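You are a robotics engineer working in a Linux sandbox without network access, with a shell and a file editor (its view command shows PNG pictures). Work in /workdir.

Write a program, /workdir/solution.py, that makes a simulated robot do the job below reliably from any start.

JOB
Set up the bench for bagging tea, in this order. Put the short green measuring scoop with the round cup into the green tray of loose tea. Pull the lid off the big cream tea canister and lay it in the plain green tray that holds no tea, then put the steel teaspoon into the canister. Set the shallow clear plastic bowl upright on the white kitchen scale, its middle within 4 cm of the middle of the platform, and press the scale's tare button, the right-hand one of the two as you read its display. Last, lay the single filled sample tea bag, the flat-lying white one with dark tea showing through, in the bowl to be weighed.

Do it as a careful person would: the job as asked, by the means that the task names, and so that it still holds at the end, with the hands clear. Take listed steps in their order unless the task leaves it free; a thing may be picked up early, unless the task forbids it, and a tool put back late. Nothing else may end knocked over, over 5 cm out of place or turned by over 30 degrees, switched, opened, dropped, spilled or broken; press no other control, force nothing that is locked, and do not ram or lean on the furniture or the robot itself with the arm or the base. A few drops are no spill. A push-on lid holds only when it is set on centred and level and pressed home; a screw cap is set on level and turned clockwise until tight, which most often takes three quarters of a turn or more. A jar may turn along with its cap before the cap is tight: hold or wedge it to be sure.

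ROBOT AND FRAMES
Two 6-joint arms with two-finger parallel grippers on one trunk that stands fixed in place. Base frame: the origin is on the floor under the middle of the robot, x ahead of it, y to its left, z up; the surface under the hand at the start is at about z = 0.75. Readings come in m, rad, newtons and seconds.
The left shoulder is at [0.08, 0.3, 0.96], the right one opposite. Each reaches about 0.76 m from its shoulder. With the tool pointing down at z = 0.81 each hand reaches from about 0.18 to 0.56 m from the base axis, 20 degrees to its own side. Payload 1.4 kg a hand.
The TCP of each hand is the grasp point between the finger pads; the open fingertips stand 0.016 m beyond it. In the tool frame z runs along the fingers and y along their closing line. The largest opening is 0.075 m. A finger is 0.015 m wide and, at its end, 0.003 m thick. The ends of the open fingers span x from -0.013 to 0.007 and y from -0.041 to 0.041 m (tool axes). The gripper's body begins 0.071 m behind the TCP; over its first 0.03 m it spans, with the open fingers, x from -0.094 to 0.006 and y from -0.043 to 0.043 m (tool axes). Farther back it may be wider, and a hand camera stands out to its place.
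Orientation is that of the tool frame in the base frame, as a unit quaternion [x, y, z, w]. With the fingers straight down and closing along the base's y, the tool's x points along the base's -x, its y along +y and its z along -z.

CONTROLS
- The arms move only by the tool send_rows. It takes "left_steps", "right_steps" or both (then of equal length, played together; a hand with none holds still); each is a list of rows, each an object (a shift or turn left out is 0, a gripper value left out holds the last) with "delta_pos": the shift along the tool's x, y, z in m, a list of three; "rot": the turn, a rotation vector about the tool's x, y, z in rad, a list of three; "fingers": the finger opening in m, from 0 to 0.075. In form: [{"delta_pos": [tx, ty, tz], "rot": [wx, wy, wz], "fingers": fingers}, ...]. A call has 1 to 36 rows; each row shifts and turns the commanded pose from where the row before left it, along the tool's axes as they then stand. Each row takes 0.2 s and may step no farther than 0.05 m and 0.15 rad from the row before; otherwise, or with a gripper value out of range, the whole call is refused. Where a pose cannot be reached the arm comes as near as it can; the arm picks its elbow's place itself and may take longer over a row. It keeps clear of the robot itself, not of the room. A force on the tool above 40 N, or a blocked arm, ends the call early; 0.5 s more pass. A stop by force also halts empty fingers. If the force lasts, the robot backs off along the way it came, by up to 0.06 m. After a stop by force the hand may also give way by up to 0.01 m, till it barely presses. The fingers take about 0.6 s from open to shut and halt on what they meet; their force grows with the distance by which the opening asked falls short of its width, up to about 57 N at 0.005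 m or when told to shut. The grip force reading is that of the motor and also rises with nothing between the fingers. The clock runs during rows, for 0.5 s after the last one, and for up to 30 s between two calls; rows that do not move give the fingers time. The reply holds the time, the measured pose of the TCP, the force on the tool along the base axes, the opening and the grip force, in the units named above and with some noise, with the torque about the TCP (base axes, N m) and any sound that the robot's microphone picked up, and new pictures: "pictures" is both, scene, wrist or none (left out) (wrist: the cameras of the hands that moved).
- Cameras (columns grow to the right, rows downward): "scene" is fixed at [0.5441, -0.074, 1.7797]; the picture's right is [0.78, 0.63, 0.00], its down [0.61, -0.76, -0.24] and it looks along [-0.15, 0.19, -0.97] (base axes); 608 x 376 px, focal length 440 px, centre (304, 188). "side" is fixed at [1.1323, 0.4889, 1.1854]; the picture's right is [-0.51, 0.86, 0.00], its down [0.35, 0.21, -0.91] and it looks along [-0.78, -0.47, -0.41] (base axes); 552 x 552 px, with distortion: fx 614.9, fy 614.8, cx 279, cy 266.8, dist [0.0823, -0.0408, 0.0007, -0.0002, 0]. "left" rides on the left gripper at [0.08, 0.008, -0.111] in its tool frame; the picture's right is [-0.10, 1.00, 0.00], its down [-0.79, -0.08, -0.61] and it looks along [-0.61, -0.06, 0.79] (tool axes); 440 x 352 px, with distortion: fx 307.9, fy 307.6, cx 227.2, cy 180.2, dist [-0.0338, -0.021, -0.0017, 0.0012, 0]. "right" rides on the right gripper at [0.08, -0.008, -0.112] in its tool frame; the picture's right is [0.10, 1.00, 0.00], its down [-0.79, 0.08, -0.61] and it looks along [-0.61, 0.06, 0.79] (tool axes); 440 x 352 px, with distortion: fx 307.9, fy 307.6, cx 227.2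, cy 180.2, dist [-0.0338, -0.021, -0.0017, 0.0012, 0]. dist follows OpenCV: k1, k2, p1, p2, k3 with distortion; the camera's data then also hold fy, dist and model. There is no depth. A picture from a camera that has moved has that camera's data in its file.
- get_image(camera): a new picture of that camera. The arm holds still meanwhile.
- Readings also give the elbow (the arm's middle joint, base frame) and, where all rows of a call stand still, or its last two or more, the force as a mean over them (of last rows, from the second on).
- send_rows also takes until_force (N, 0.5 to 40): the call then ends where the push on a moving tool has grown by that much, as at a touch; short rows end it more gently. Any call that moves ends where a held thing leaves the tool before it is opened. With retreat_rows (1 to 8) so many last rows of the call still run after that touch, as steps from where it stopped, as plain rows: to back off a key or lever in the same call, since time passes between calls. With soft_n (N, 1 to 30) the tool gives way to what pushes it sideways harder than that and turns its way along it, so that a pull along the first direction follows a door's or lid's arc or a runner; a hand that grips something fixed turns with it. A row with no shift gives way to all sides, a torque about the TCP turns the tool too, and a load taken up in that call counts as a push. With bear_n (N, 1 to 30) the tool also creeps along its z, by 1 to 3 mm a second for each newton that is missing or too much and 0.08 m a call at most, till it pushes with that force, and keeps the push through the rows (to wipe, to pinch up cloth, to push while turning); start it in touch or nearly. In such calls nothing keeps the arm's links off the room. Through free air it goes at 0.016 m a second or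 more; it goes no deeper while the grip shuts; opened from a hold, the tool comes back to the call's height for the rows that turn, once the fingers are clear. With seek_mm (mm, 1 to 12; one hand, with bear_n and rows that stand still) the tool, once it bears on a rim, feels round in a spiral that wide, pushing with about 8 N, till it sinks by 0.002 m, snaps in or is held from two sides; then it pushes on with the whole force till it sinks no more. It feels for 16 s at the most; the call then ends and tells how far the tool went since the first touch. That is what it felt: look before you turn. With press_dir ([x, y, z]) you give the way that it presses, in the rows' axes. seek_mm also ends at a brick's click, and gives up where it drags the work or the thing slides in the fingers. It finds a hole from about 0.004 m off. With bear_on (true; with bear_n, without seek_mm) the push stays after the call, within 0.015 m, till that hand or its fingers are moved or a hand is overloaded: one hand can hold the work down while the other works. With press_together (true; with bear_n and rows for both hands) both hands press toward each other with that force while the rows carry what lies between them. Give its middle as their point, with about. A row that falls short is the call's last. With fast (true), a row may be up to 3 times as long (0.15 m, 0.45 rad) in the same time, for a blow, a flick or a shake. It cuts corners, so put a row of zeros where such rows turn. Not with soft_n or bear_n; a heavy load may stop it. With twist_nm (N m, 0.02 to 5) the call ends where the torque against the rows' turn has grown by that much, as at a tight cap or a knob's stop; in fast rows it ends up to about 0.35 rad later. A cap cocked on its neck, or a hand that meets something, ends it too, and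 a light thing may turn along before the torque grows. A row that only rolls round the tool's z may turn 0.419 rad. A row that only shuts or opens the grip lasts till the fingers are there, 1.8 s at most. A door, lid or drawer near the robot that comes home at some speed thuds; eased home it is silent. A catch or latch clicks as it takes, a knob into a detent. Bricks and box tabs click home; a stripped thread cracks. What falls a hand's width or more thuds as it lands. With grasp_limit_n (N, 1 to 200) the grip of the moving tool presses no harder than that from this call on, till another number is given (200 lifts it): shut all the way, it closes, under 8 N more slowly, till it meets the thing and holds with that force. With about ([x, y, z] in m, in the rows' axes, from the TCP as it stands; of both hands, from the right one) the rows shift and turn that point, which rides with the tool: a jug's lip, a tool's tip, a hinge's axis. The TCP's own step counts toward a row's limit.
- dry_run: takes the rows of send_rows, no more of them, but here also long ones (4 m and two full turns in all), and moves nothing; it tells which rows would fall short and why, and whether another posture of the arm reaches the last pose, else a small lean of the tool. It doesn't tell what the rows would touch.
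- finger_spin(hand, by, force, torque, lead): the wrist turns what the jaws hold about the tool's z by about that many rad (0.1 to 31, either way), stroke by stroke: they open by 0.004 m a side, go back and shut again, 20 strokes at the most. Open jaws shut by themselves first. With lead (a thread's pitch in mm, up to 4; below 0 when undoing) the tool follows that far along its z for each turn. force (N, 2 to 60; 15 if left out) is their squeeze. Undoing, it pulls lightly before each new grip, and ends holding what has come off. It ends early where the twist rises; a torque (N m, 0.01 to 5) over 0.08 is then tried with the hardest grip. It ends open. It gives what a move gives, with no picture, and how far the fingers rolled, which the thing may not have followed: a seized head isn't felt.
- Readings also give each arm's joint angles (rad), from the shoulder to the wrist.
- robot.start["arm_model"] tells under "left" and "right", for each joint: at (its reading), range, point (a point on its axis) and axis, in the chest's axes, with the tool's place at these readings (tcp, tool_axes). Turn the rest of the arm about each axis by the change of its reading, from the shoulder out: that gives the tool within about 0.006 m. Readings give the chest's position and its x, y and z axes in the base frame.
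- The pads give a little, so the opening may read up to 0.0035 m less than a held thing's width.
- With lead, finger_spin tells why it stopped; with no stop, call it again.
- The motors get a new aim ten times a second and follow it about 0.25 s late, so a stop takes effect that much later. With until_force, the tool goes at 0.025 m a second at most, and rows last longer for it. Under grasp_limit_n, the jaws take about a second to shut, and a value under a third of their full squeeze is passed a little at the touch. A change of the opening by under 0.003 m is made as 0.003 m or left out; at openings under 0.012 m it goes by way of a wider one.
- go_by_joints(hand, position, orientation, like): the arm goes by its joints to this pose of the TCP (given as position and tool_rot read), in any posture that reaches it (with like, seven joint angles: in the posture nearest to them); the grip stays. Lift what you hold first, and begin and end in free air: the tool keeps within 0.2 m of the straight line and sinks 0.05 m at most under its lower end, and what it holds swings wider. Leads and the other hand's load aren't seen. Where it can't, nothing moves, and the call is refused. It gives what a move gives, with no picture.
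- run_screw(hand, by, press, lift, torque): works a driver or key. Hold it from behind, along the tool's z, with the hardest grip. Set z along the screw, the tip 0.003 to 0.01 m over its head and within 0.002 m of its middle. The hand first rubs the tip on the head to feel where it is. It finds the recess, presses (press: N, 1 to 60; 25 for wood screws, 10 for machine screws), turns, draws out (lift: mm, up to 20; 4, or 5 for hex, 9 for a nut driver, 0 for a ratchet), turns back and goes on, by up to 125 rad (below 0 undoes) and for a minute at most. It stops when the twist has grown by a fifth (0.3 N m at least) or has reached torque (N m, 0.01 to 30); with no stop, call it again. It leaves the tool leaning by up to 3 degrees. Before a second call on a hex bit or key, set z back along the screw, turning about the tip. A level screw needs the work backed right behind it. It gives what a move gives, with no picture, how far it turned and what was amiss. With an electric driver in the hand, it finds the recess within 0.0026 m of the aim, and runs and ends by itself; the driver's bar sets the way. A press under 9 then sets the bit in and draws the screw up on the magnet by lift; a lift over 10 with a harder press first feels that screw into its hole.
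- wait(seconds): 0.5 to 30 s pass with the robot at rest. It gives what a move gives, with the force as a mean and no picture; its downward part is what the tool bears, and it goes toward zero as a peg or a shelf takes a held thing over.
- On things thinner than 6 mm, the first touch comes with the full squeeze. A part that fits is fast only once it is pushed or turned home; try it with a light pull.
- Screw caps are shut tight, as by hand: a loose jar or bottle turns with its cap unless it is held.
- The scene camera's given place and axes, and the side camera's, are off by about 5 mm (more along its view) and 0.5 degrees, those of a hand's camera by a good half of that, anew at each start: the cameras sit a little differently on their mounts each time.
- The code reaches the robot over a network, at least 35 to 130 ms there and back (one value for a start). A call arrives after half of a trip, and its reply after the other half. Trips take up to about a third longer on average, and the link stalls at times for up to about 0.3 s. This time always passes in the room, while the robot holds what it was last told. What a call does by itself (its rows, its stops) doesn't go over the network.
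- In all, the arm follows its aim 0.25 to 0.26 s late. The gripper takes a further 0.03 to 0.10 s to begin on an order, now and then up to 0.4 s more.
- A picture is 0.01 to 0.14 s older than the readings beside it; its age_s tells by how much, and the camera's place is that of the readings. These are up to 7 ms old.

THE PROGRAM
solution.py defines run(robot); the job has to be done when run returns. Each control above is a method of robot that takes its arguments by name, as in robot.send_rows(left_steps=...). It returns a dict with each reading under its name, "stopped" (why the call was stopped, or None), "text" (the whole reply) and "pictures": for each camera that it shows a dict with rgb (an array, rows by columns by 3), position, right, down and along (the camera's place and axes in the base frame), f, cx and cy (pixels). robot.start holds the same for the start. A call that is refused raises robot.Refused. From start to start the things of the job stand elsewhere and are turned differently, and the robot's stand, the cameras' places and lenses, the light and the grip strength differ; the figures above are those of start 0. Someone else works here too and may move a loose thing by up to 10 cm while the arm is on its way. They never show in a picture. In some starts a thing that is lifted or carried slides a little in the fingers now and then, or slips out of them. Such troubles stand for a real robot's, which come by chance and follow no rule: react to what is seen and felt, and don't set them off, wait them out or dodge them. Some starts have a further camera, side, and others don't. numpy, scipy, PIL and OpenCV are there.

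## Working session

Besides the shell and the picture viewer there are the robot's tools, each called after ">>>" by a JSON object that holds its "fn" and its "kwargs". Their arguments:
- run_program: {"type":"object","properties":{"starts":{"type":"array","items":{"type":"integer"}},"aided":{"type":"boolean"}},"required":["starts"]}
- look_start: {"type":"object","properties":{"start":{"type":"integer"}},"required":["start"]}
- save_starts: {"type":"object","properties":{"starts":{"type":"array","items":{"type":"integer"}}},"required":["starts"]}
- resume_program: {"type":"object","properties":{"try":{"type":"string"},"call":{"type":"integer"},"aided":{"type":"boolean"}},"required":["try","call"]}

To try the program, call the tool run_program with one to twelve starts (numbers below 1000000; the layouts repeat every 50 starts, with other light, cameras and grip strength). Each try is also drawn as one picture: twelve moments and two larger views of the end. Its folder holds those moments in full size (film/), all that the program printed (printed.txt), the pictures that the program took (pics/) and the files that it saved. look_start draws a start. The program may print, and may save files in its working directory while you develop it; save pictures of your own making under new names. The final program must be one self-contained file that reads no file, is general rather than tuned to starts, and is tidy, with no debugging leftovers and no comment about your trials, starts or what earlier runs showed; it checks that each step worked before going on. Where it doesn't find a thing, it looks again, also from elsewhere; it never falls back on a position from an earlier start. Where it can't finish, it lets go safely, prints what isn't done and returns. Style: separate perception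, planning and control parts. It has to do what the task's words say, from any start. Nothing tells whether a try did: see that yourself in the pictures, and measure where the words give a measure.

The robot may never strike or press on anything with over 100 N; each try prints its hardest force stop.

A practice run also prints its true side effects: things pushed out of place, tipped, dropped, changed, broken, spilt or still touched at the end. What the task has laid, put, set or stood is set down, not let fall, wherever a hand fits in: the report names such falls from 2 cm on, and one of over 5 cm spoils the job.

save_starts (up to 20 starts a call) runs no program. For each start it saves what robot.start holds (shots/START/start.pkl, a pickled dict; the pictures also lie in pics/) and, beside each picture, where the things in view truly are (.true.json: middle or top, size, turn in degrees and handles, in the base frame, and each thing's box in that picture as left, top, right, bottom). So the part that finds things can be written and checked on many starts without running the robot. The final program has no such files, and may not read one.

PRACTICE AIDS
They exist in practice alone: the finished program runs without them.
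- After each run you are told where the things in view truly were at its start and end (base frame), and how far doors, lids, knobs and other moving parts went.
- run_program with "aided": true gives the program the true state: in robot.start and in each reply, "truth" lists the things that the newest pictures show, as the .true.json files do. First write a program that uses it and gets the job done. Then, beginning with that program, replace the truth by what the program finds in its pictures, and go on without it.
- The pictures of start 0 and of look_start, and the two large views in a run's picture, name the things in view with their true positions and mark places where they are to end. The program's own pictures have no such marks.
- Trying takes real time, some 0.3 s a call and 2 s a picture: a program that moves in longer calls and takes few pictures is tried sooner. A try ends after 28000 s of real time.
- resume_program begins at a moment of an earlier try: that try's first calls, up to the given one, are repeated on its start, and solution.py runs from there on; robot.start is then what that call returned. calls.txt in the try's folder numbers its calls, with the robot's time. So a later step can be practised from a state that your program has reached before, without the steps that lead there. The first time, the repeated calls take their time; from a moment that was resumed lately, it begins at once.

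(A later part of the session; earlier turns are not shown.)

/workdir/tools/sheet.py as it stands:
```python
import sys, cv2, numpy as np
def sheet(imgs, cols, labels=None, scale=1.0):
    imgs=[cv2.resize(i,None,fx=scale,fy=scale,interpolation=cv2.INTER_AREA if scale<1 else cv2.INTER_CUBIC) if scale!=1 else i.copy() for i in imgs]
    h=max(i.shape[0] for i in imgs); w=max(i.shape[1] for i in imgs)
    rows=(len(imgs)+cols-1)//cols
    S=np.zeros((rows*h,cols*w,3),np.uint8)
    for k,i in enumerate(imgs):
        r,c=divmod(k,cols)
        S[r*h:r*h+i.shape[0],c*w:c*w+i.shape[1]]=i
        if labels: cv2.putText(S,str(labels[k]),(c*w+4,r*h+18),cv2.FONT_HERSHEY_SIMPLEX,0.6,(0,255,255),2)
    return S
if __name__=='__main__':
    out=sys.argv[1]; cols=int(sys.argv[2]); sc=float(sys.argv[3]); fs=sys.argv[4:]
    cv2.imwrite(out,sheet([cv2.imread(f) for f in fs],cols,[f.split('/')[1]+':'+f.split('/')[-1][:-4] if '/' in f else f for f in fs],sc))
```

View /workdir/view/a.png

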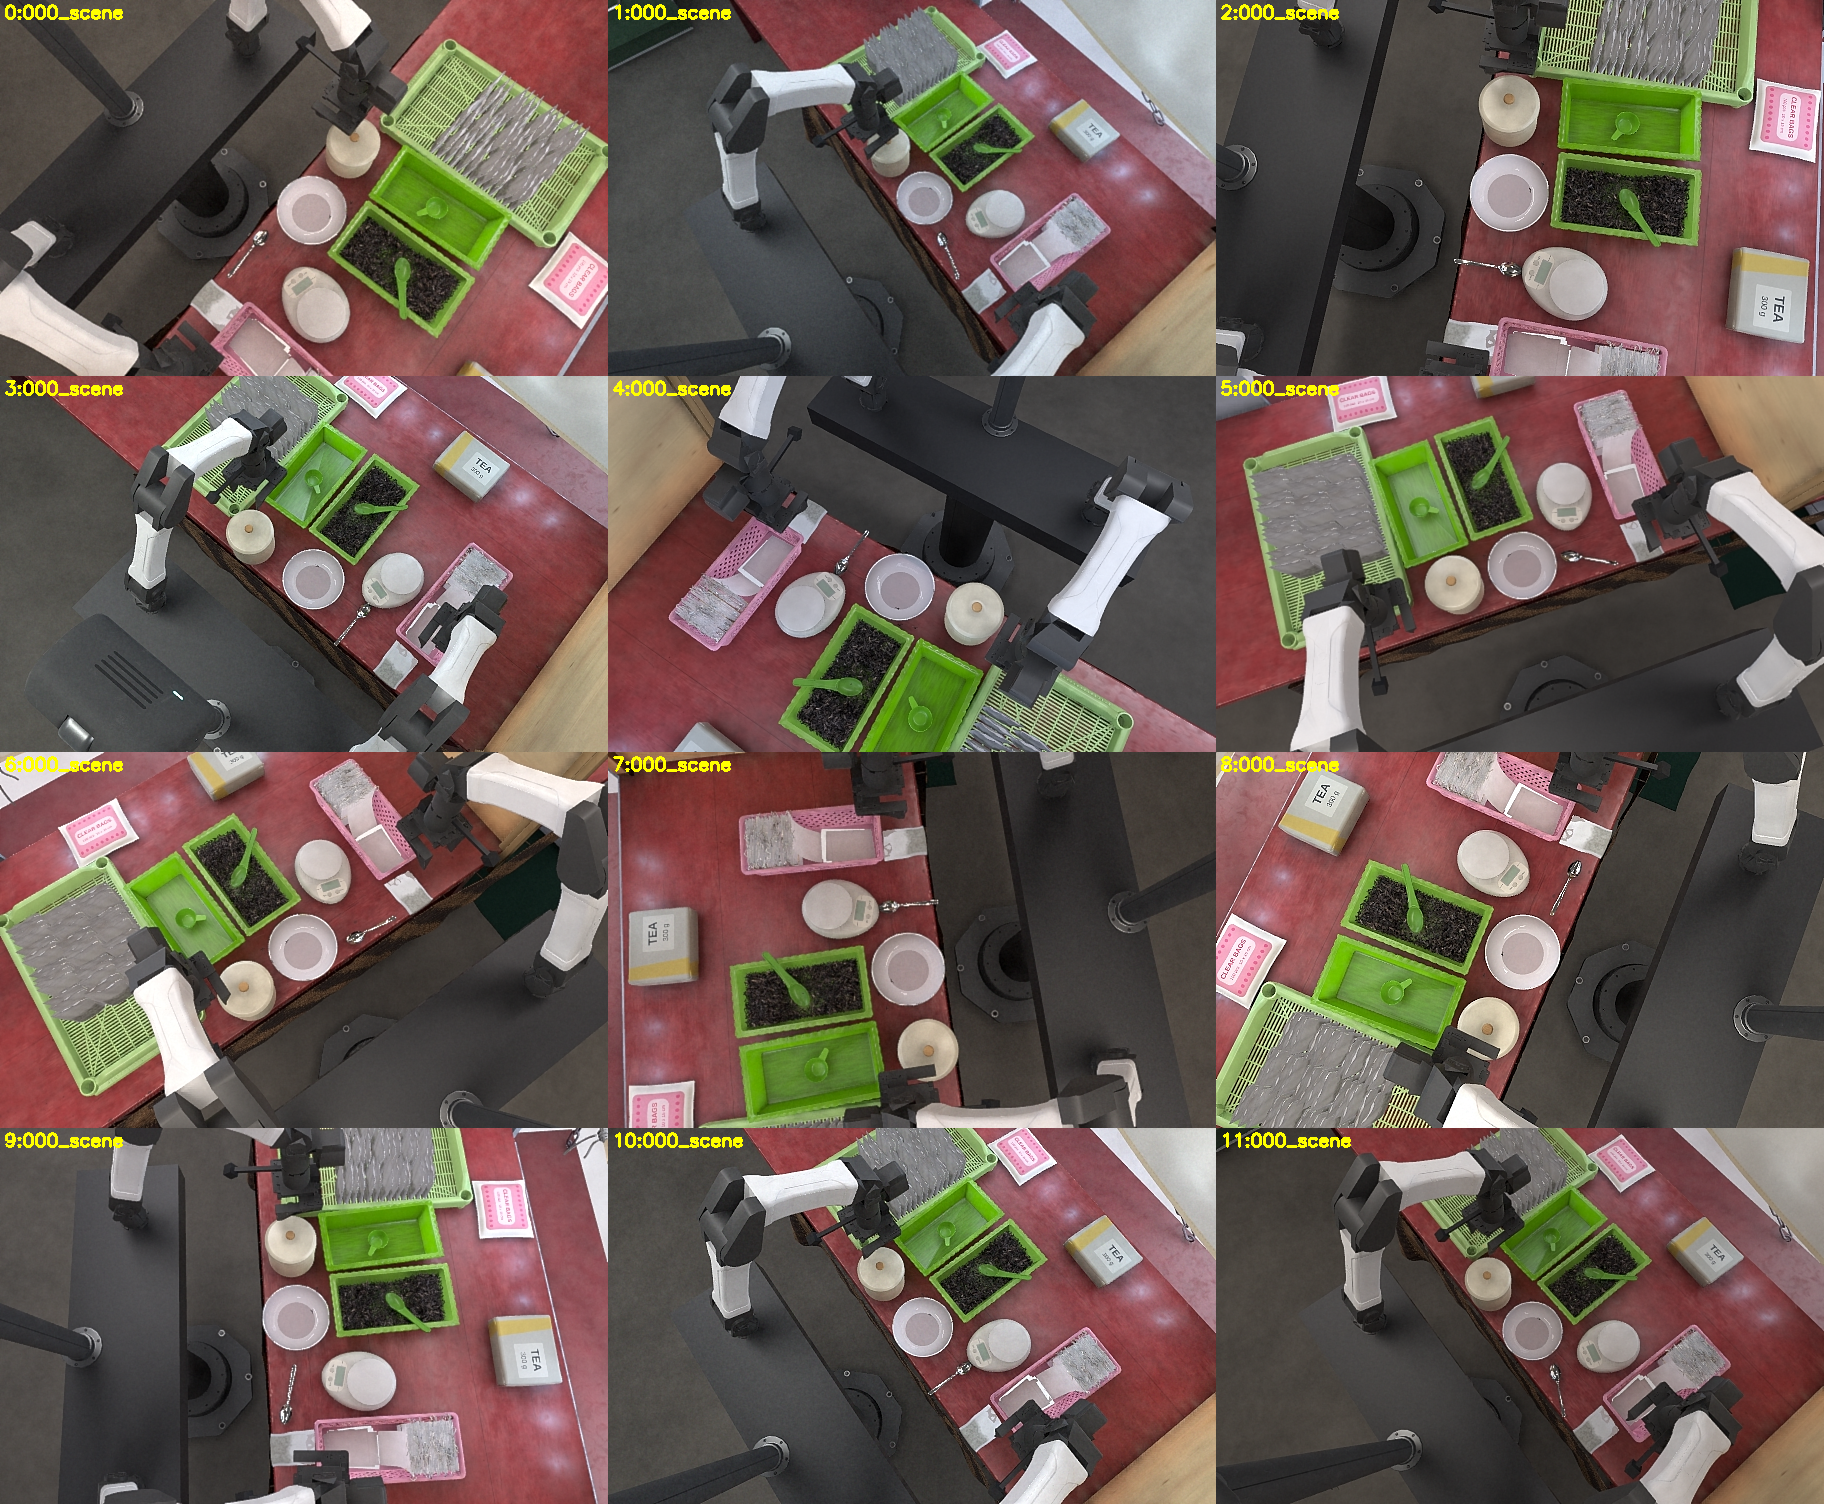

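```bash
cd /workdir; python3 - <<'E'
import pickle, json, numpy as np
np.set_printoptions(precision=3,suppress=True,linewidth=200)
from collections import defaultdict
rows=defaultdict(list)
for s in range(40):
    t=json.load(open(f'shots/{s}/pics/000_scene.true.json'))['things']
    for th in t:
        if th['name']=='empty tea bag': continue
        c=th.get('centre',th.get('top'))
        rows[th['name']].append((s,c,th.get('yaw'),th.get('size'),th.get('tilt'),th.get('handles')))
for n,r in rows.items():
    C=np.array([x[1] for x in r]); 
    print(n,len(r),'min',C.min(0),'max',C.max(0),'sizes',set(tuple(x[3]) if x[3] else None for x in r))
    print('   yaw',[x[2] for x in r]); print('   tilt',set(x[4] for x in r))
for s in range(40):
    d=pickle.load(open(f'shots/{s}/start.pkl','rb'))
    p=d['pictures']
    print(s,d['left_position'],d['right_position'],p['scene']['position'],p['scene']['f'],p['scene']['rgb'].shape,'dist' in p['scene'],p['side']['position'] if 'side' in p else None, p['left']['f'],p['left']['rgb'].shape,d['chest position'])
E
```

```text
measuring scoop 40 min [0.585 0.178 0.767] max [0.685 0.278 0.767] sizes {(0.074, 0.051, 0.025)}
   yaw [-123.0, -123.0, -123.0, -123.0, -123.0, -123.0, -123.0, -123.0, -123.0, -123.0, -123.0, -123.0, -123.0, -123.0, -123.0, -123.0, -123.0, -123.0, -123.0, -123.0, -123.0, -123.0, -123.0, -123.0, -123.0, -123.0, -123.0, -123.0, -123.0, -123.0, -123.0, -123.0, -123.0, -123.0, -123.0, -123.0, -123.0, -123.0, -123.0, -123.0]
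   tilt {0}
tea tray 40 min [0.602 0.02  0.78 ] max [0.702 0.12  0.78 ] sizes {(0.155, 0.289, 0.06)}
   yaw [-88.0, -88.0, -88.0, -88.0, -88.0, -88.0, -88.0, -88.0, -88.0, -88.0, -88.0, -88.0, -88.0, -88.0, -88.0, -88.0, -88.0, -88.0, -88.0, -88.0, -88.0, -88.0, -88.0, -88.0, -88.0, -88.0, -88.0, -88.0, -88.0, -88.0, -88.0, -88.0, -88.0, -88.0, -88.0, -88.0, -88.0, -88.0, -88.0, -88.0]
   tilt {0}
stock canister 40 min [0.345 0.158 0.8  ] max [0.47 0.27 0.8 ] sizes {(0.116, 0.116, 0.1)}
   yaw [165.0, -90.0, -80.0, 88.0, 24.0, -179.0, 99.0, -104.0, -90.0, -90.0, 95.0, 172.0, -169.0, -89.0, 96.0, 97.0, -90.0, 80.0, -90.0, -173.0, -78.0, 22.0, -168.0, -3.0, -90.0, -90.0, 95.0, -98.0, 74.0, 2.0, 3.0, -177.0, -175.0, -19.0, 2.0, 106.0, -87.0, -171.0, -167.0, 172.0]
   tilt {0}
spare tray 40 min [0.591 0.186 0.754] max [0.691 0.286 0.754] sizes {(0.11, 0.242)}
   yaw [-87.0, -87.0, -87.0, -87.0, -87.0, -87.0, -87.0, -87.0, -87.0, -87.0, -87.0, -87.0, -87.0, -87.0, -87.0, -87.0, -87.0, -87.0, -87.0, -87.0, -87.0, -87.0, -87.0, -87.0, -87.0, -87.0, -87.0, -87.0, -87.0, -87.0, -87.0, -87.0, -87.0, -87.0, -87.0, -87.0, -87.0, -87.0, -87.0, -87.0]
   tilt {None}
teaspoon 40 min [ 0.318 -0.18   0.757] max [ 0.454 -0.05   0.757] sizes {(0.14, 0.029, 0.014)}
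   yaw [89.0, 74.0, 0.0, 0.0, 0.0, 63.0, 83.0, 0.0, -94.0, -104.0, 0.0, 62.0, 0.0, 94.0, 81.0, -113.0, 82.0, 102.0, -118.0, 0.0, -103.0, 0.0, 0.0, 0.0, -87.0, 85.0, -97.0, 0.0, -81.0, 100.0, 0.0, 102.0, 0.0, -85.0, 0.0, 0.0, 83.0, 0.0, -101.0, 0.0]
   tilt {0}
weighing bowl 40 min [0.37  0.    0.769] max [0.47  0.1   0.769] sizes {(0.159, 0.159, 0.038)}
   yaw [-90.0, -90.0, -90.0, -90.0, -90.0, -90.0, -90.0, -90.0, -90.0, -90.0, -90.0, -90.0, -90.0, -90.0, -90.0, -90.0, -90.0, -90.0, -90.0, -90.0, -90.0, -90.0, -90.0, -90.0, -90.0, -90.0, -90.0, -90.0, -90.0, -90.0, -90.0, -90.0, -90.0, -90.0, -90.0, -90.0, -90.0, -90.0, -90.0, -90.0]
   tilt {0}
scale platform 40 min [ 0.529 -0.164  0.782] max [ 0.629 -0.064  0.782] sizes {(0.1, 0.1)}
   yaw [-90.0, -90.0, -90.0, -90.0, -90.0, -90.0, -90.0, -90.0, -90.0, -90.0, -90.0, -90.0, -90.0, -90.0, -90.0, -90.0, -90.0, -90.0, -90.0, -90.0, -90.0, -90.0, -90.0, -90.0, -90.0, -90.0, -90.0, -90.0, -90.0, -90.0, -90.0, -90.0, -90.0, -90.0, -90.0, -90.0, -90.0, -90.0, -90.0, -90.0]
   tilt {None}
tare button 40 min [ 0.439 -0.151  0.772] max [ 0.539 -0.051  0.772] sizes {None}
   yaw [None, None, None, None, None, None, None, None, None, None, None, None, None, None, None, None, None, None, None, None, None, None, None, None, None, None, None, None, None, None, None, None, None, None, None, None, None, None, None, None]
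   tilt {None}
sample tea bag 40 min [ 0.34  -0.3    0.757] max [ 0.44  -0.2    0.757] sizes {(0.072, 0.016, 0.1)}
   yaw [-90.0, -90.0, -90.0, -90.0, -90.0, -90.0, -90.0, -90.0, -90.0, -90.0, -90.0, -90.0, -90.0, -90.0, -90.0, -90.0, -90.0, -90.0, -90.0, -90.0, -90.0, -90.0, -90.0, -90.0, -90.0, -90.0, -90.0, -90.0, -90.0, -90.0, -90.0, -90.0, -90.0, -90.0, -90.0, -90.0, -90.0, -90.0, -90.0, -90.0]
   tilt {93}
lid 40 min [0.345 0.158 0.858] max [0.47  0.27  0.858] sizes {(0.122, 0.122, 0.044)}
   yaw [165.0, -90.0, -80.0, 88.0, 24.0, -179.0, 99.0, -104.0, -90.0, -90.0, 95.0, 172.0, -169.0, -89.0, 96.0, 97.0, -90.0, 80.0, -90.0, -173.0, -78.0, 22.0, -168.0, -3.0, -90.0, -90.0, 95.0, -98.0, 74.0, 2.0, 3.0, -177.0, -175.0, -19.0, 2.0, 106.0, -87.0, -171.0, -167.0, 172.0]
   tilt {0}
pink basket 3 min [ 0.597 -0.212  0.786] max [ 0.597 -0.212  0.786] sizes {(0.136, 0.312, 0.073)}
   yaw [-91.0, -91.0, -91.0]
   tilt {0}
filled tea bag 54 min [0.503 0.323 0.825] max [0.623 0.424 0.825] sizes {(0.072, 0.016, 0.1), (0.072, 0.017, 0.101)}
   yaw [-89.0, -89.0, -90.0, -89.0, -89.0, -90.0, -89.0, -90.0, -89.0, -90.0, -89.0, -90.0, -89.0, -89.0, -89.0, -89.0, -89.0, -90.0, -89.0, -89.0, -89.0, -90.0, -89.0, -90.0, -89.0, -90.0, -89.0, -89.0, -90.0, -89.0, -90.0, -89.0, -90.0, -89.0, -89.0, -90.0, -89.0, -90.0, -89.0, -89.0, -90.0, -89.0, -89.0, -90.0, -89.0, -90.0, -89.0, -89.0, -90.0, -89.0, -90.0, -89.0, -90.0, -89.0]
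   tilt {0}
0 [0.307, 0.3002, 0.8848] [0.3968, -0.2973, 0.8846] [ 0.544 -0.074  1.78 ] 440.2 (376, 608, 3) False [1.132 0.489 1.185] 307.9 (352, 440, 3) [0.0001, 0.0, 0.9601]
1 [0.3958, 0.2976, 0.8859] [0.3996, -0.2997, 0.8848] [ 0.255 -0.153  1.724] 346.6 (376, 608, 3) False [0.828 0.087 1.724] 307.9 (352, 440, 3) [0.0, 0.0001, 0.96]
2 [0.3964, 0.2986, 0.8856] [0.3965, -0.3029, 0.8843] [ 0.512 -0.152  1.766] 493.3 (376, 608, 3) False [1.239 0.401 1.121] 307.9 (352, 440, 3) [0.0001, -0.0002, 0.96]
3 [0.3993, 0.3004, 0.8852] [0.3974, -0.2996, 0.8844] [ 0.106 -0.148  2.086] 516.5 (376, 608, 3) False [0.739 0.15  2.086] 307.9 (352, 440, 3) [-0.0, -0.0, 0.96]
4 [0.3994, 0.2975, 0.8847] [0.3975, -0.2994, 0.8844] [0.654 0.176 1.736] 429.9 (376, 608, 3) False [0.084 0.125 2.055] 307.9 (352, 440, 3) [-0.0001, 0.0002, 0.96]
5 [0.3965, 0.3015, 0.8857] [0.3955, -0.2995, 0.8844] [0.277 0.066 1.713] 408.6 (376, 608, 3) False [0.766 0.261 2.045] 307.9 (352, 440, 3) [-0.0, 0.0002, 0.9599]
6 [0.3959, 0.2991, 0.8847] [0.3977, -0.2995, 0.8844] [0.209 0.184 1.72 ] 418.4 (376, 608, 3) False [ 1.165 -0.33   1.259] 307.9 (352, 440, 3) [-0.0, 0.0, 0.9601]
7 [0.3996, 0.3009, 0.886] [0.3935, -0.2999, 0.8841] [0.434 0.153 1.763] 447.1 (376, 608, 3) False [1.162 0.089 1.416] 307.9 (352, 440, 3) [0.0001, 0.0001, 0.9601]
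8 [0.394, 0.2984, 0.8897] [0.3979, -0.2992, 0.8846] [0.374 0.143 1.754] 460.0 (376, 608, 3) False [ 0.82  -0.238  2.044] 307.9 (352, 440, 3) [0.0, 0.0001, 0.9601]
9 [0.3973, 0.2999, 0.8853] [0.3977, -0.3029, 0.884] [ 0.413 -0.181  1.752] 417.8 (376, 608, 3) False [0.802 0.178 2.061] 307.9 (352, 440, 3) [0.0, 0.0001, 0.9599]
10 [0.3979, 0.3008, 0.8861] [0.399, -0.2996, 0.8847] [ 0.293 -0.087  1.748] 371.0 (376, 608, 3) False [0.748 0.127 2.087] 307.9 (352, 440, 3) [0.0002, 0.0, 0.9601]
11 [0.3968, 0.2994, 0.885] [0.3979, -0.2995, 0.8846] [ 0.206 -0.109  1.736] 365.5 (376, 608, 3) False [0.64  0.26  2.071] 307.9 (352, 440, 3) [-0.0001, 0.0001, 0.96]
12 [0.3946, 0.3002, 0.8905] [0.398, -0.3033, 0.8846] [0.38  0.073 1.766] 365.0 (376, 608, 3) False [1.163 0.037 1.484] 307.9 (352, 440, 3) [0.0001, -0.0, 0.9599]
13 [0.3931, 0.3036, 0.8893] [0.3957, -0.3004, 0.8842] [0.257 0.04  1.744] 407.9 (376, 608, 3) False [0.836 0.081 2.093] 307.9 (352, 440, 3) [0.0001, -0.0001, 0.96]
14 [0.3981, 0.2975, 0.8846] [0.3979, -0.3025, 0.8843] [0.367 0.253 1.733] 489.0 (376, 608, 3) False [1.161 0.409 1.161] 307.9 (352, 440, 3) [0.0, -0.0001, 0.96]
15 [0.3977, 0.297, 0.8855] [0.3973, -0.2994, 0.8844] [0.291 0.261 1.702] 458.0 (376, 608, 3) False [0.855 0.216 2.025] 307.9 (352, 440, 3) [-0.0, -0.0001, 0.9601]
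16 [0.3982, 0.3029, 0.8854] [0.3993, -0.3007, 0.8847] [ 0.279 -0.095  1.758] 379.3 (376, 608, 3) False [ 1.097 -0.16   1.396] 307.9 (352, 440, 3) [-0.0, 0.0001, 0.96]
17 [0.3053, 0.2985, 0.8879] [0.3958, -0.2996, 0.8843] [0.741 0.039 1.737] 360.2 (376, 608, 3) False [ 0.347 -0.333  2.069] 307.9 (352, 440, 3) [0.0, 0.0, 0.9599]
18 [0.3972, 0.2993, 0.8854] [0.3979, -0.3025, 0.8845] [ 0.605 -0.191  1.729] 375.5 (376, 608, 3) False [1.112 0.367 1.165] 307.9 (352, 440, 3) [-0.0001, -0.0, 0.96]
19 [0.3966, 0.2987, 0.8849] [0.3973, -0.2999, 0.8845] [ 0.282 -0.015  1.743] 421.5 (376, 608, 3) False [1.174 0.446 1.215] 307.9 (352, 440, 3) [-0.0, 0.0001, 0.9602]
20 [0.3944, 0.2993, 0.8904] [0.398, -0.3008, 0.8845] [0.426 0.185 1.744] 514.0 (376, 608, 3) False [1.213 0.365 1.177] 307.9 (352, 440, 3) [0.0, -0.0001, 0.96]
21 [0.3936, 0.2987, 0.889] [0.3976, -0.3005, 0.8849] [ 0.684 -0.262  1.714] 448.9 (376, 608, 3) False [0.93  0.246 2.037] 307.9 (352, 440, 3) [0.0001, 0.0, 0.96]
22 [0.3986, 0.299, 0.8846] [0.398, -0.2991, 0.8845] [ 0.339 -0.147  1.763] 376.4 (376, 608, 3) False [1.124 0.371 1.204] 307.9 (352, 440, 3) [0.0, -0.0001, 0.96]
23 [0.3976, 0.3012, 0.8851] [0.3979, -0.3022, 0.8846] [ 0.359 -0.004  1.766] 387.8 (376, 608, 3) False [1.191 0.441 1.16 ] 307.9 (352, 440, 3) [-0.0001, 0.0, 0.9599]
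24 [0.3982, 0.3006, 0.8852] [0.3933, -0.2997, 0.8845] [ 0.134 -0.007  1.705] 406.4 (376, 608, 3) False [ 1.159 -0.42   1.146] 307.9 (352, 440, 3) [0.0001, -0.0001, 0.9598]
25 [0.3948, 0.2981, 0.8882] [0.3985, -0.3029, 0.8844] [ 0.307 -0.235  1.718] 382.6 (376, 608, 3) False [0.846 0.266 2.043] 307.9 (352, 440, 3) [0.0, -0.0001, 0.96]
26 [0.3977, 0.3033, 0.8857] [0.399, -0.3029, 0.8849] [ 0.493 -0.103  1.773] 405.8 (376, 608, 3) False [0.736 0.427 1.601] 307.9 (352, 440, 3) [-0.0, -0.0001, 0.9601]
27 [0.3983, 0.3009, 0.8859] [0.3972, -0.2997, 0.8844] [0.416 0.052 1.771] 390.9 (376, 608, 3) False [ 1.136 -0.292  1.36 ] 307.9 (352, 440, 3) [-0.0001, -0.0, 0.9599]
28 [0.3987, 0.2993, 0.8851] [0.3976, -0.303, 0.8844] [0.317 0.149 1.749] 411.6 (376, 608, 3) False [ 0.672 -0.214  2.088] 307.9 (352, 440, 3) [-0.0001, -0.0, 0.9601]
29 [0.397, 0.2997, 0.885] [0.397, -0.3008, 0.8843] [0.618 0.03  1.78 ] 360.9 (376, 608, 3) False [0.089 0.074 2.08 ] 307.9 (352, 440, 3) [0.0, 0.0001, 0.9599]
30 [0.3999, 0.3011, 0.8868] [0.398, -0.3029, 0.8847] [ 0.228 -0.214  1.718] 377.7 (376, 608, 3) False [ 0.765 -0.262  2.043] 307.9 (352, 440, 3) [0.0, -0.0, 0.96]
31 [0.3056, 0.2987, 0.8851] [0.3984, -0.2964, 0.8847] [ 0.649 -0.153  1.745] 429.7 (376, 608, 3) False [ 0.152 -0.107  2.084] 307.9 (352, 440, 3) [0.0001, 0.0002, 0.9601]
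32 [0.397, 0.2995, 0.8852] [0.3984, -0.3028, 0.8848] [ 0.416 -0.189  1.757] 435.0 (376, 608, 3) False [1.155 0.26  1.348] 307.9 (352, 440, 3) [-0.0001, -0.0, 0.9601]
33 [0.3942, 0.3027, 0.8883] [0.3982, -0.2989, 0.8846] [ 0.144 -0.005  1.733] 425.4 (376, 608, 3) False [1.115 0.341 1.264] 307.9 (352, 440, 3) [0.0001, -0.0001, 0.9598]
34 [0.3968, 0.3002, 0.8846] [0.3989, -0.3006, 0.8843] [0.262 0.129 1.728] 410.3 (376, 608, 3) False [ 0.922 -0.061  2.032] 307.9 (352, 440, 3) [0.0002, -0.0, 0.9599]
35 [0.3981, 0.2999, 0.8855] [0.3979, -0.2995, 0.8846] [ 0.604 -0.024  1.772] 417.6 (376, 608, 3) False [1.214 0.482 1.107] 307.9 (352, 440, 3) [0.0001, -0.0001, 0.9602]
36 [0.3967, 0.2977, 0.8853] [0.3976, -0.3026, 0.8846] [ 0.218 -0.113  1.748] 373.8 (376, 608, 3) False [ 0.706 -0.011  2.096] 307.9 (352, 440, 3) [0.0002, -0.0001, 0.9599]
37 [0.3062, 0.2992, 0.8854] [0.3984, -0.2974, 0.8847] [ 0.626 -0.017  1.765] 381.3 (376, 608, 3) False [1.11  0.523 1.179] 307.9 (352, 440, 3) [-0.0, 0.0001, 0.9601]
38 [0.3991, 0.2968, 0.8853] [0.398, -0.2997, 0.8845] [ 0.095 -0.06   1.713] 355.2 (376, 608, 3) False [0.677 0.136 1.713] 307.9 (352, 440, 3) [-0.0001, -0.0, 0.96]
39 [0.3975, 0.2973, 0.8854] [0.3977, -0.3031, 0.8843] [0.138 0.026 1.711] 427.5 (376, 608, 3) False [ 0.812 -0.032  1.711] 307.9 (352, 440, 3) [0.0002, -0.0001, 0.9599]
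```

```bash
cd /workdir; python3 - <<'E'
import pickle, json, numpy as np
np.set_printoptions(precision=3,suppress=True,linewidth=200)
for s in range(40):
    t={th['name']:th for th in json.load(open(f'shots/{s}/pics/000_scene.true.json'))['things']}
    g=lambda n: np.array(t[n].get('centre',t[n].get('top')))[:2]
    o=g('tea tray')
    print(s,o,'can',g('stock canister')-o,'spoon',g('teaspoon')-o,t['teaspoon']['yaw'],'bowl',g('weighing bowl')-o,'scoop',g('measuring scoop')-o,'bag',g('sample tea bag')-o,'sc',g('scale platform')-o)
E
python3 tools/sheet.py view/a.png 4 0.85 $(for i in 0 1 2 3 4 5 6 7 8 12 16 26; do echo shots/$i/pics/000_side.png; done)
python3 tools/sheet.py view/b.png 4 1 $(for i in 0 1 2 3 4 5 6 7; do echo shots/$i/pics/000_left.png shots/$i/pics/000_right.png; done)
```

```text
0 [0.652 0.12 ] can [-0.25   0.149] spoon [-0.285 -0.189] 89.0 bowl [-0.232 -0.02 ] scoop [-0.017  0.158] bag [-0.262 -0.32 ] sc [-0.073 -0.184]
1 [0.702 0.12 ] can [-0.232  0.15 ] spoon [-0.275 -0.187] 74.0 bowl [-0.232 -0.02 ] scoop [-0.017  0.158] bag [-0.262 -0.32 ] sc [-0.073 -0.184]
2 [0.702 0.07 ] can [-0.258  0.142] spoon [-0.252 -0.17 ] 0.0 bowl [-0.232 -0.02 ] scoop [-0.017  0.158] bag [-0.262 -0.32 ] sc [-0.073 -0.184]
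3 [0.602 0.07 ] can [-0.257  0.171] spoon [-0.252 -0.17 ] 0.0 bowl [-0.232 -0.02 ] scoop [-0.017  0.158] bag [-0.262 -0.32 ] sc [-0.073 -0.184]
4 [0.652 0.02 ] can [-0.254  0.155] spoon [-0.252 -0.17 ] 0.0 bowl [-0.232 -0.02 ] scoop [-0.017  0.158] bag [-0.262 -0.32 ] sc [-0.073 -0.184]
5 [0.702 0.02 ] can [-0.234  0.138] spoon [-0.265 -0.18 ] 63.0 bowl [-0.232 -0.02 ] scoop [-0.017  0.158] bag [-0.262 -0.32 ] sc [-0.073 -0.184]
6 [0.652 0.07 ] can [-0.252  0.141] spoon [-0.285 -0.186] 83.0 bowl [-0.232 -0.02 ] scoop [-0.017  0.158] bag [-0.262 -0.32 ] sc [-0.073 -0.184]
7 [0.652 0.07 ] can [-0.25   0.152] spoon [-0.252 -0.17 ] 0.0 bowl [-0.232 -0.02 ] scoop [-0.017  0.158] bag [-0.262 -0.32 ] sc [-0.073 -0.184]
8 [0.652 0.07 ] can [-0.232  0.15 ] spoon [-0.262 -0.191] -94.0 bowl [-0.232 -0.02 ] scoop [-0.017  0.158] bag [-0.262 -0.32 ] sc [-0.073 -0.184]
9 [0.652 0.07 ] can [-0.232  0.15 ] spoon [-0.261 -0.197] -104.0 bowl [-0.232 -0.02 ] scoop [-0.017  0.158] bag [-0.262 -0.32 ] sc [-0.073 -0.184]
10 [0.652 0.07 ] can [-0.239  0.154] spoon [-0.252 -0.17 ] 0.0 bowl [-0.232 -0.02 ] scoop [-0.017  0.158] bag [-0.262 -0.32 ] sc [-0.073 -0.184]
11 [0.602 0.07 ] can [-0.249  0.147] spoon [-0.273 -0.184] 62.0 bowl [-0.232 -0.02 ] scoop [-0.017  0.158] bag [-0.262 -0.32 ] sc [-0.073 -0.184]
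12 [0.702 0.07 ] can [-0.261  0.144] spoon [-0.252 -0.17 ] 0.0 bowl [-0.232 -0.02 ] scoop [-0.017  0.158] bag [-0.262 -0.32 ] sc [-0.073 -0.184]
13 [0.702 0.07 ] can [-0.256  0.165] spoon [-0.248 -0.191] 94.0 bowl [-0.232 -0.02 ] scoop [-0.017  0.158] bag [-0.262 -0.32 ] sc [-0.073 -0.184]
14 [0.652 0.07 ] can [-0.238  0.137] spoon [-0.28  -0.194] 81.0 bowl [-0.232 -0.02 ] scoop [-0.017  0.158] bag [-0.262 -0.32 ] sc [-0.073 -0.184]
15 [0.652 0.02 ] can [-0.254  0.155] spoon [-0.278 -0.182] -113.0 bowl [-0.232 -0.02 ] scoop [-0.017  0.158] bag [-0.262 -0.32 ] sc [-0.073 -0.184]
16 [0.602 0.07 ] can [-0.232  0.15 ] spoon [-0.276 -0.199] 82.0 bowl [-0.232 -0.02 ] scoop [-0.017  0.158] bag [-0.262 -0.32 ] sc [-0.073 -0.184]
17 [0.652 0.12 ] can [-0.258  0.147] spoon [-0.254 -0.193] 102.0 bowl [-0.232 -0.02 ] scoop [-0.017  0.158] bag [-0.262 -0.32 ] sc [-0.073 -0.184]
18 [0.602 0.02 ] can [-0.232  0.15 ] spoon [-0.274 -0.194] -118.0 bowl [-0.232 -0.02 ] scoop [-0.017  0.158] bag [-0.262 -0.32 ] sc [-0.073 -0.184]
19 [0.702 0.02 ] can [-0.246  0.164] spoon [-0.252 -0.17 ] 0.0 bowl [-0.232 -0.02 ] scoop [-0.017  0.158] bag [-0.262 -0.32 ] sc [-0.073 -0.184]
20 [0.702 0.02 ] can [-0.246  0.146] spoon [-0.278 -0.2  ] -103.0 bowl [-0.232 -0.02 ] scoop [-0.017  0.158] bag [-0.262 -0.32 ] sc [-0.073 -0.184]
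21 [0.702 0.12 ] can [-0.251  0.148] spoon [-0.252 -0.17 ] 0.0 bowl [-0.232 -0.02 ] scoop [-0.017  0.158] bag [-0.262 -0.32 ] sc [-0.073 -0.184]
22 [0.602 0.02 ] can [-0.244  0.16 ] spoon [-0.252 -0.17 ] 0.0 bowl [-0.232 -0.02 ] scoop [-0.017  0.158] bag [-0.262 -0.32 ] sc [-0.073 -0.184]
23 [0.702 0.02 ] can [-0.264  0.151] spoon [-0.252 -0.17 ] 0.0 bowl [-0.232 -0.02 ] scoop [-0.017  0.158] bag [-0.262 -0.32 ] sc [-0.073 -0.184]
24 [0.652 0.07 ] can [-0.232  0.15 ] spoon [-0.27  -0.196] -87.0 bowl [-0.232 -0.02 ] scoop [-0.017  0.158] bag [-0.262 -0.32 ] sc [-0.073 -0.184]
25 [0.652 0.12 ] can [-0.232  0.15 ] spoon [-0.247 -0.191] 85.0 bowl [-0.232 -0.02 ] scoop [-0.017  0.158] bag [-0.262 -0.32 ] sc [-0.073 -0.184]
26 [0.652 0.02 ] can [-0.26   0.148] spoon [-0.256 -0.191] -97.0 bowl [-0.232 -0.02 ] scoop [-0.017  0.158] bag [-0.262 -0.32 ] sc [-0.073 -0.184]
27 [0.652 0.07 ] can [-0.253  0.141] spoon [-0.252 -0.17 ] 0.0 bowl [-0.232 -0.02 ] scoop [-0.017  0.158] bag [-0.262 -0.32 ] sc [-0.073 -0.184]
28 [0.652 0.07 ] can [-0.252  0.159] spoon [-0.276 -0.184] -81.0 bowl [-0.232 -0.02 ] scoop [-0.017  0.158] bag [-0.262 -0.32 ] sc [-0.073 -0.184]
29 [0.652 0.07 ] can [-0.266  0.17 ] spoon [-0.251 -0.198] 100.0 bowl [-0.232 -0.02 ] scoop [-0.017  0.158] bag [-0.262 -0.32 ] sc [-0.073 -0.184]
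30 [0.602 0.12 ] can [-0.247  0.139] spoon [-0.252 -0.17 ] 0.0 bowl [-0.232 -0.02 ] scoop [-0.017  0.158] bag [-0.262 -0.32 ] sc [-0.073 -0.184]
31 [0.652 0.12 ] can [-0.251  0.138] spoon [-0.265 -0.195] 102.0 bowl [-0.232 -0.02 ] scoop [-0.017  0.158] bag [-0.262 -0.32 ] sc [-0.073 -0.184]
32 [0.652 0.02 ] can [-0.246  0.157] spoon [-0.252 -0.17 ] 0.0 bowl [-0.232 -0.02 ] scoop [-0.017  0.158] bag [-0.262 -0.32 ] sc [-0.073 -0.184]
33 [0.602 0.02 ] can [-0.254  0.159] spoon [-0.247 -0.2  ] -85.0 bowl [-0.232 -0.02 ] scoop [-0.017  0.158] bag [-0.262 -0.32 ] sc [-0.073 -0.184]
34 [0.652 0.07 ] can [-0.235  0.141] spoon [-0.252 -0.17 ] 0.0 bowl [-0.232 -0.02 ] scoop [-0.017  0.158] bag [-0.262 -0.32 ] sc [-0.073 -0.184]
35 [0.702 0.12 ] can [-0.247  0.149] spoon [-0.252 -0.17 ] 0.0 bowl [-0.232 -0.02 ] scoop [-0.017  0.158] bag [-0.262 -0.32 ] sc [-0.073 -0.184]
36 [0.602 0.02 ] can [-0.249  0.158] spoon [-0.251 -0.199] 83.0 bowl [-0.232 -0.02 ] scoop [-0.017  0.158] bag [-0.262 -0.32 ] sc [-0.073 -0.184]
37 [0.652 0.12 ] can [-0.256  0.14 ] spoon [-0.252 -0.17 ] 0.0 bowl [-0.232 -0.02 ] scoop [-0.017  0.158] bag [-0.262 -0.32 ] sc [-0.073 -0.184]
38 [0.602 0.02 ] can [-0.243  0.147] spoon [-0.284 -0.196] -101.0 bowl [-0.232 -0.02 ] scoop [-0.017  0.158] bag [-0.262 -0.32 ] sc [-0.073 -0.184]
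39 [0.652 0.07 ] can [-0.252  0.154] spoon [-0.252 -0.17 ] 0.0 bowl [-0.232 -0.02 ] scoop [-0.017  0.158] bag [-0.262 -0.32 ] sc [-0.073 -0.184]
```

View /workdir/view/a.png

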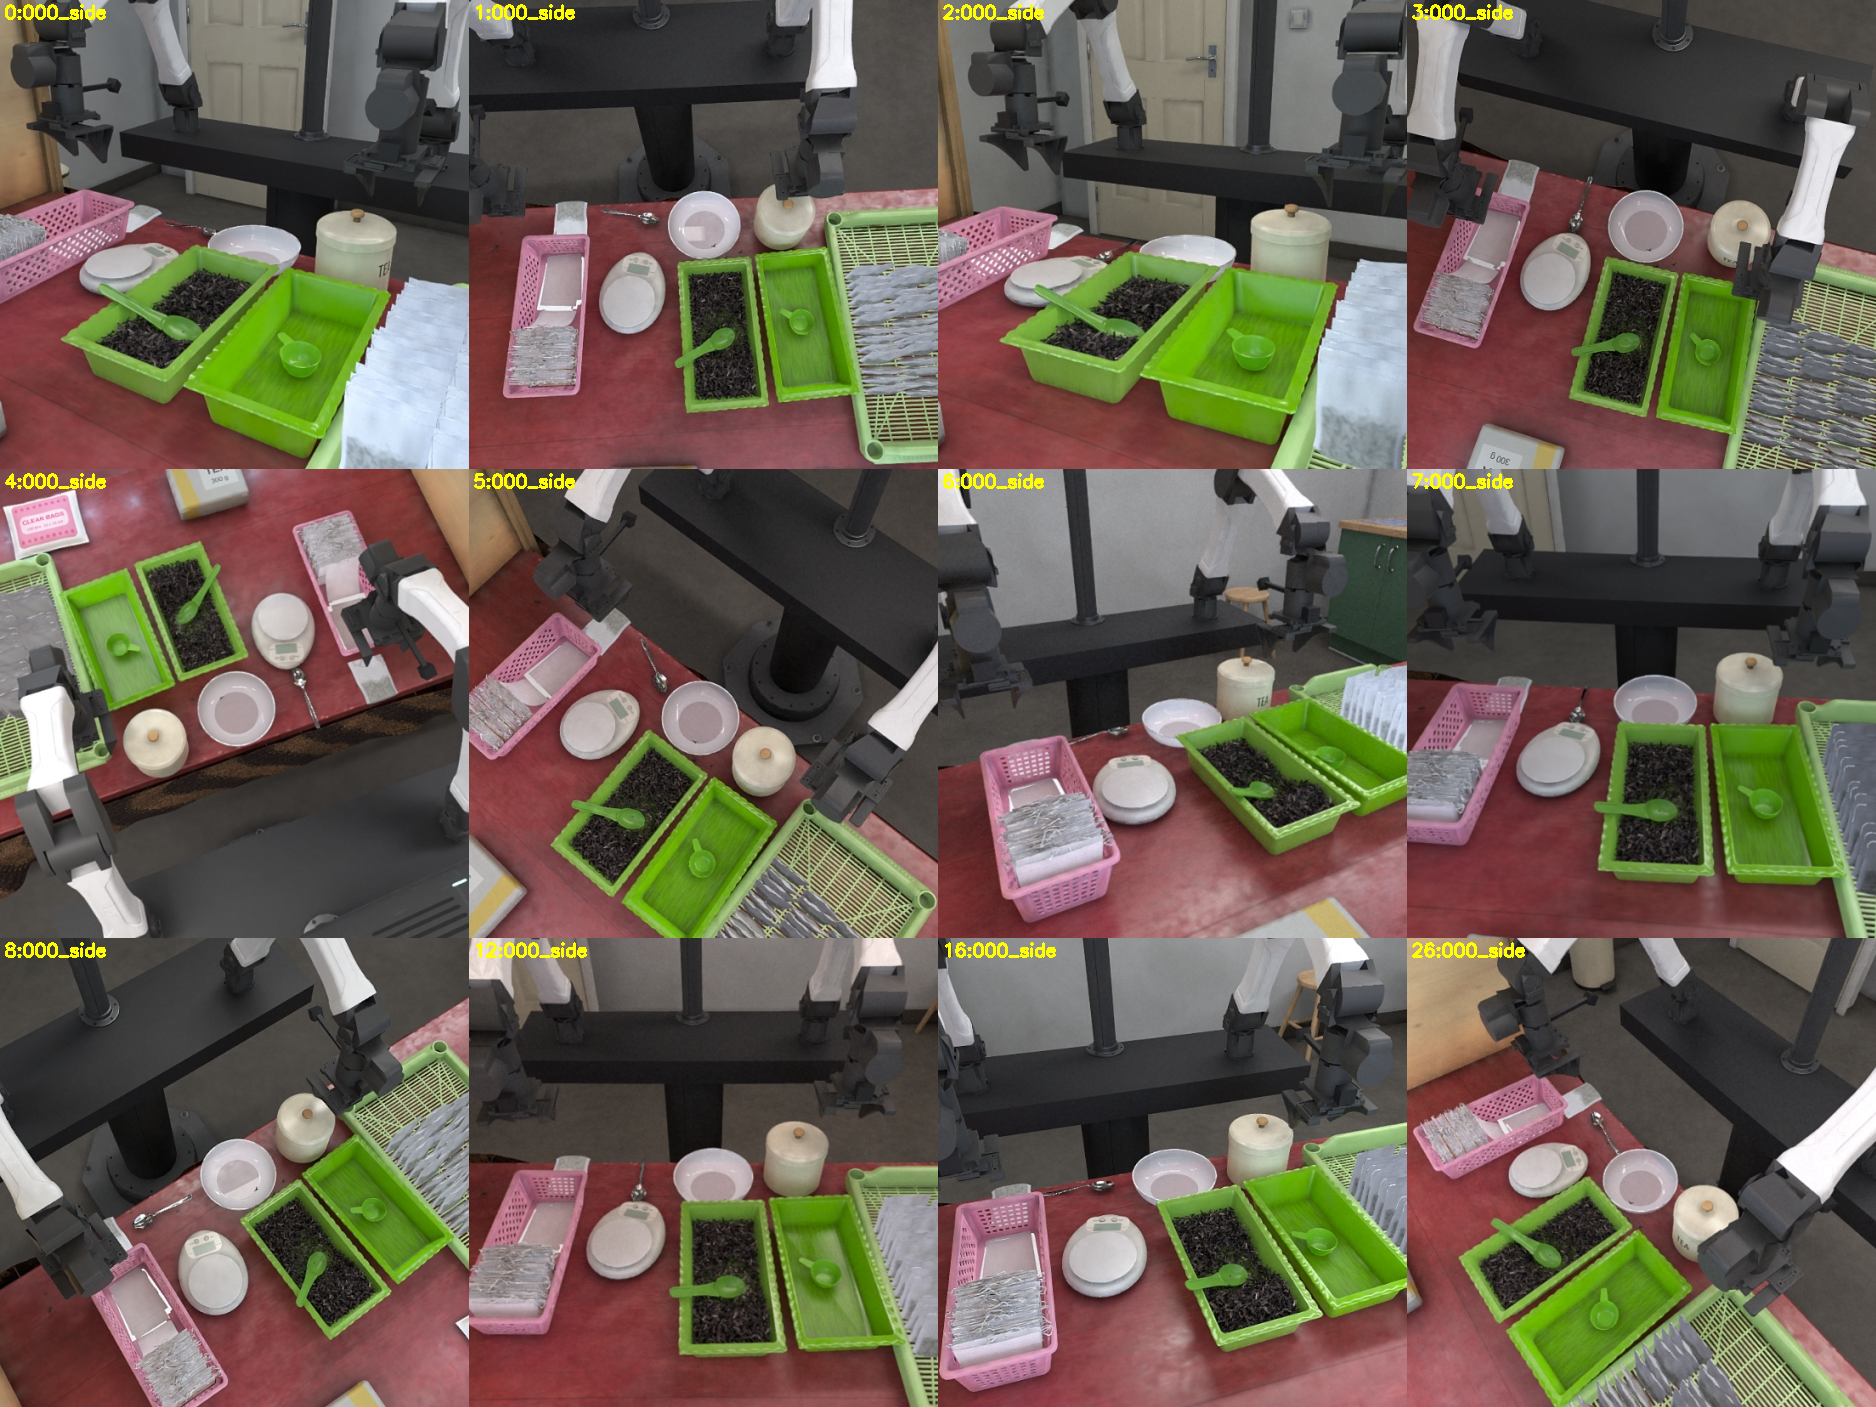

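View /workdir/view/b.png

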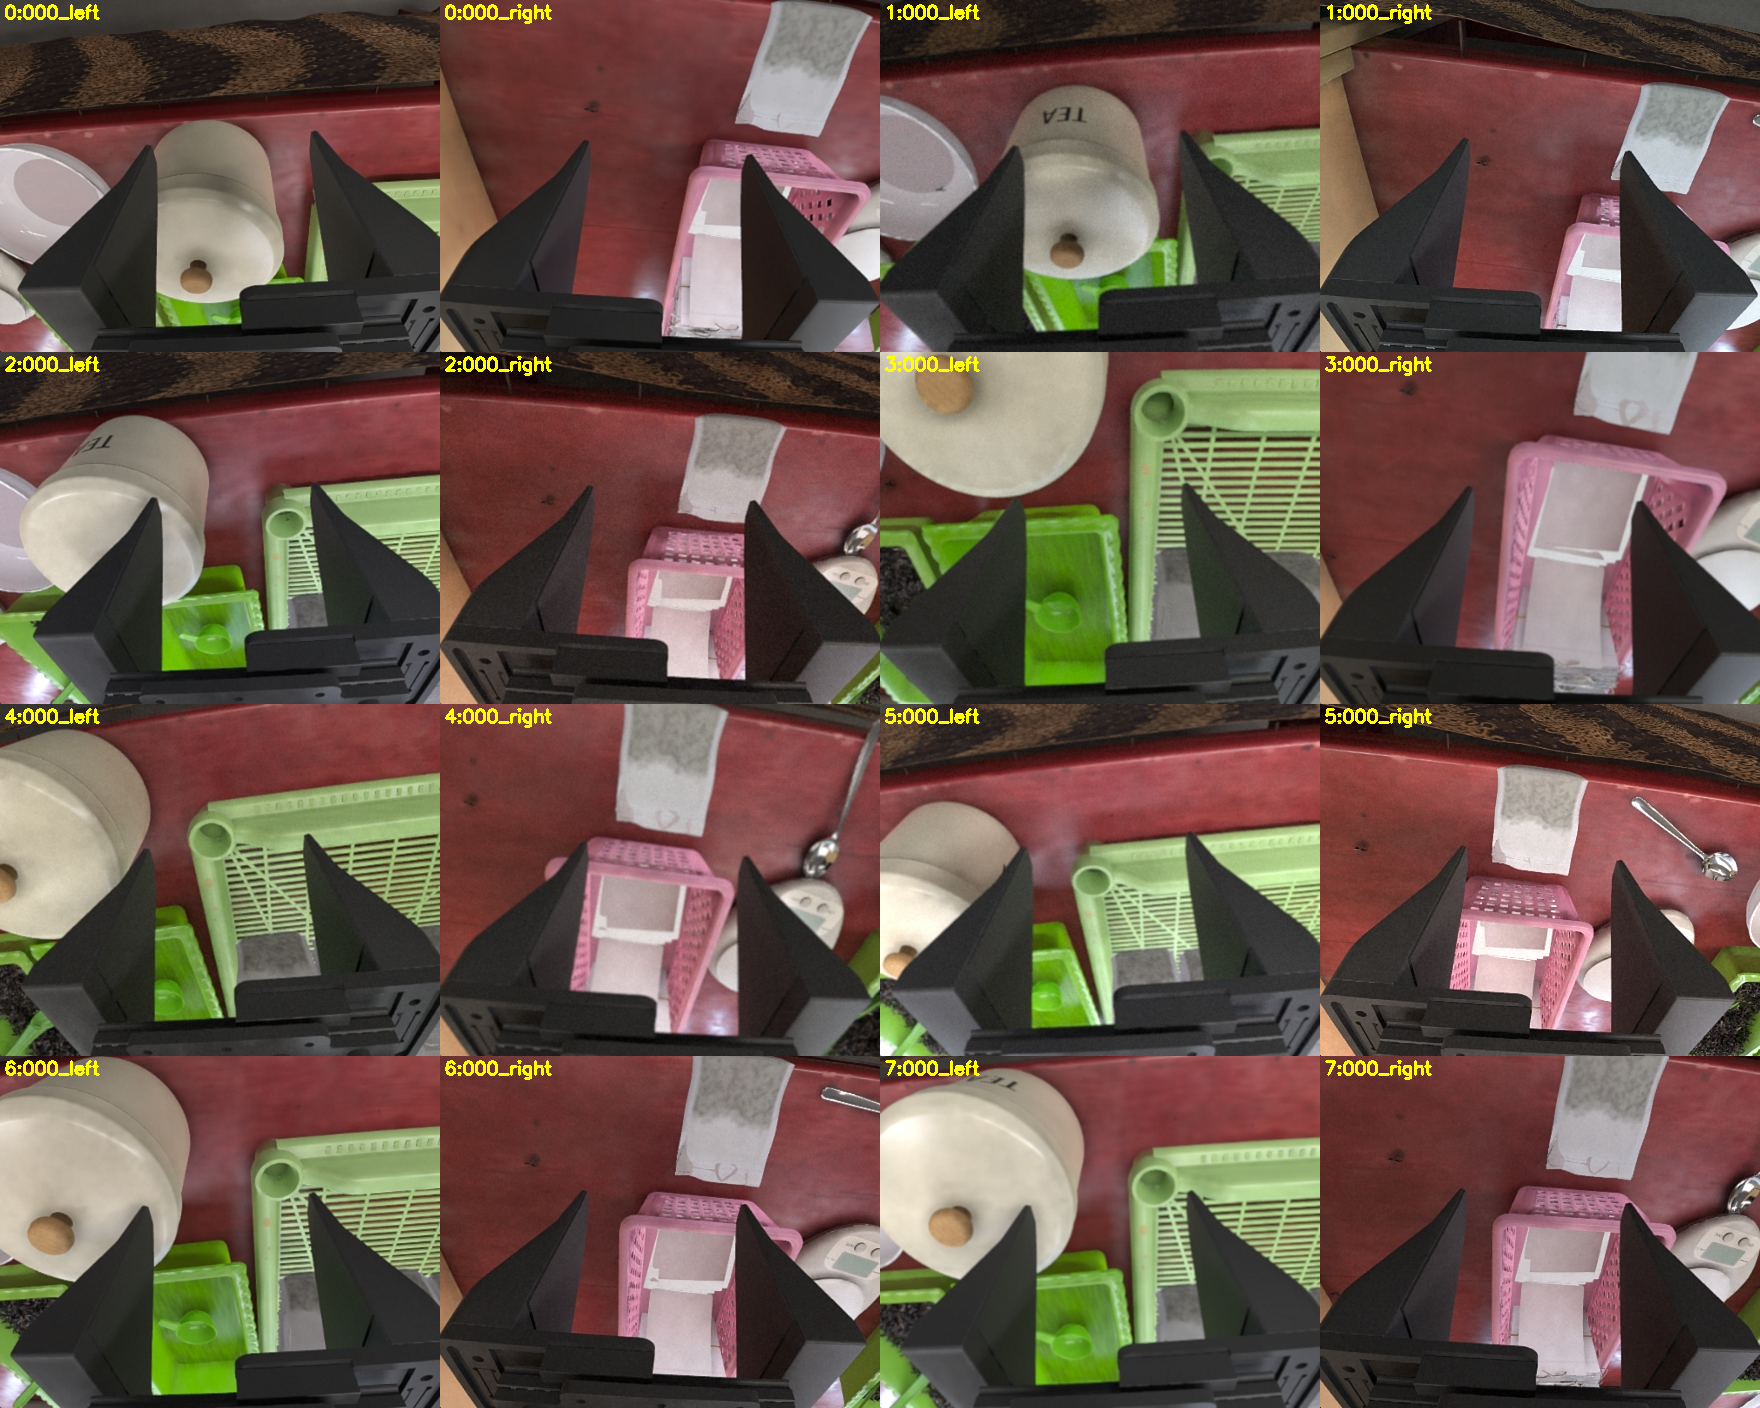

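```bash
cd /workdir; python3 - <<'E'
import cv2,sys,numpy as np
sys.path.insert(0,'tools')
from sheet import sheet
def crop(f,x0,y0,w,h,s,g=1.0):
    im=cv2.imread(f)[y0:y0+h,x0:x0+w]
    im=(255*(im/255.)**g).astype(np.uint8)
    return cv2.resize(im,None,fx=s,fy=s,interpolation=cv2.INTER_CUBIC)
L=[crop('shots/0/pics/000_side.png',0,10,200,200,3,0.55),crop('shots/2/pics/000_side.png',20,30,200,200,3,0.55),crop('shots/6/pics/000_side.png',352,20,200,200,3,0.55)]
cv2.imwrite('view/a.png',sheet(L,3))
E
```

```text
(no output)
```

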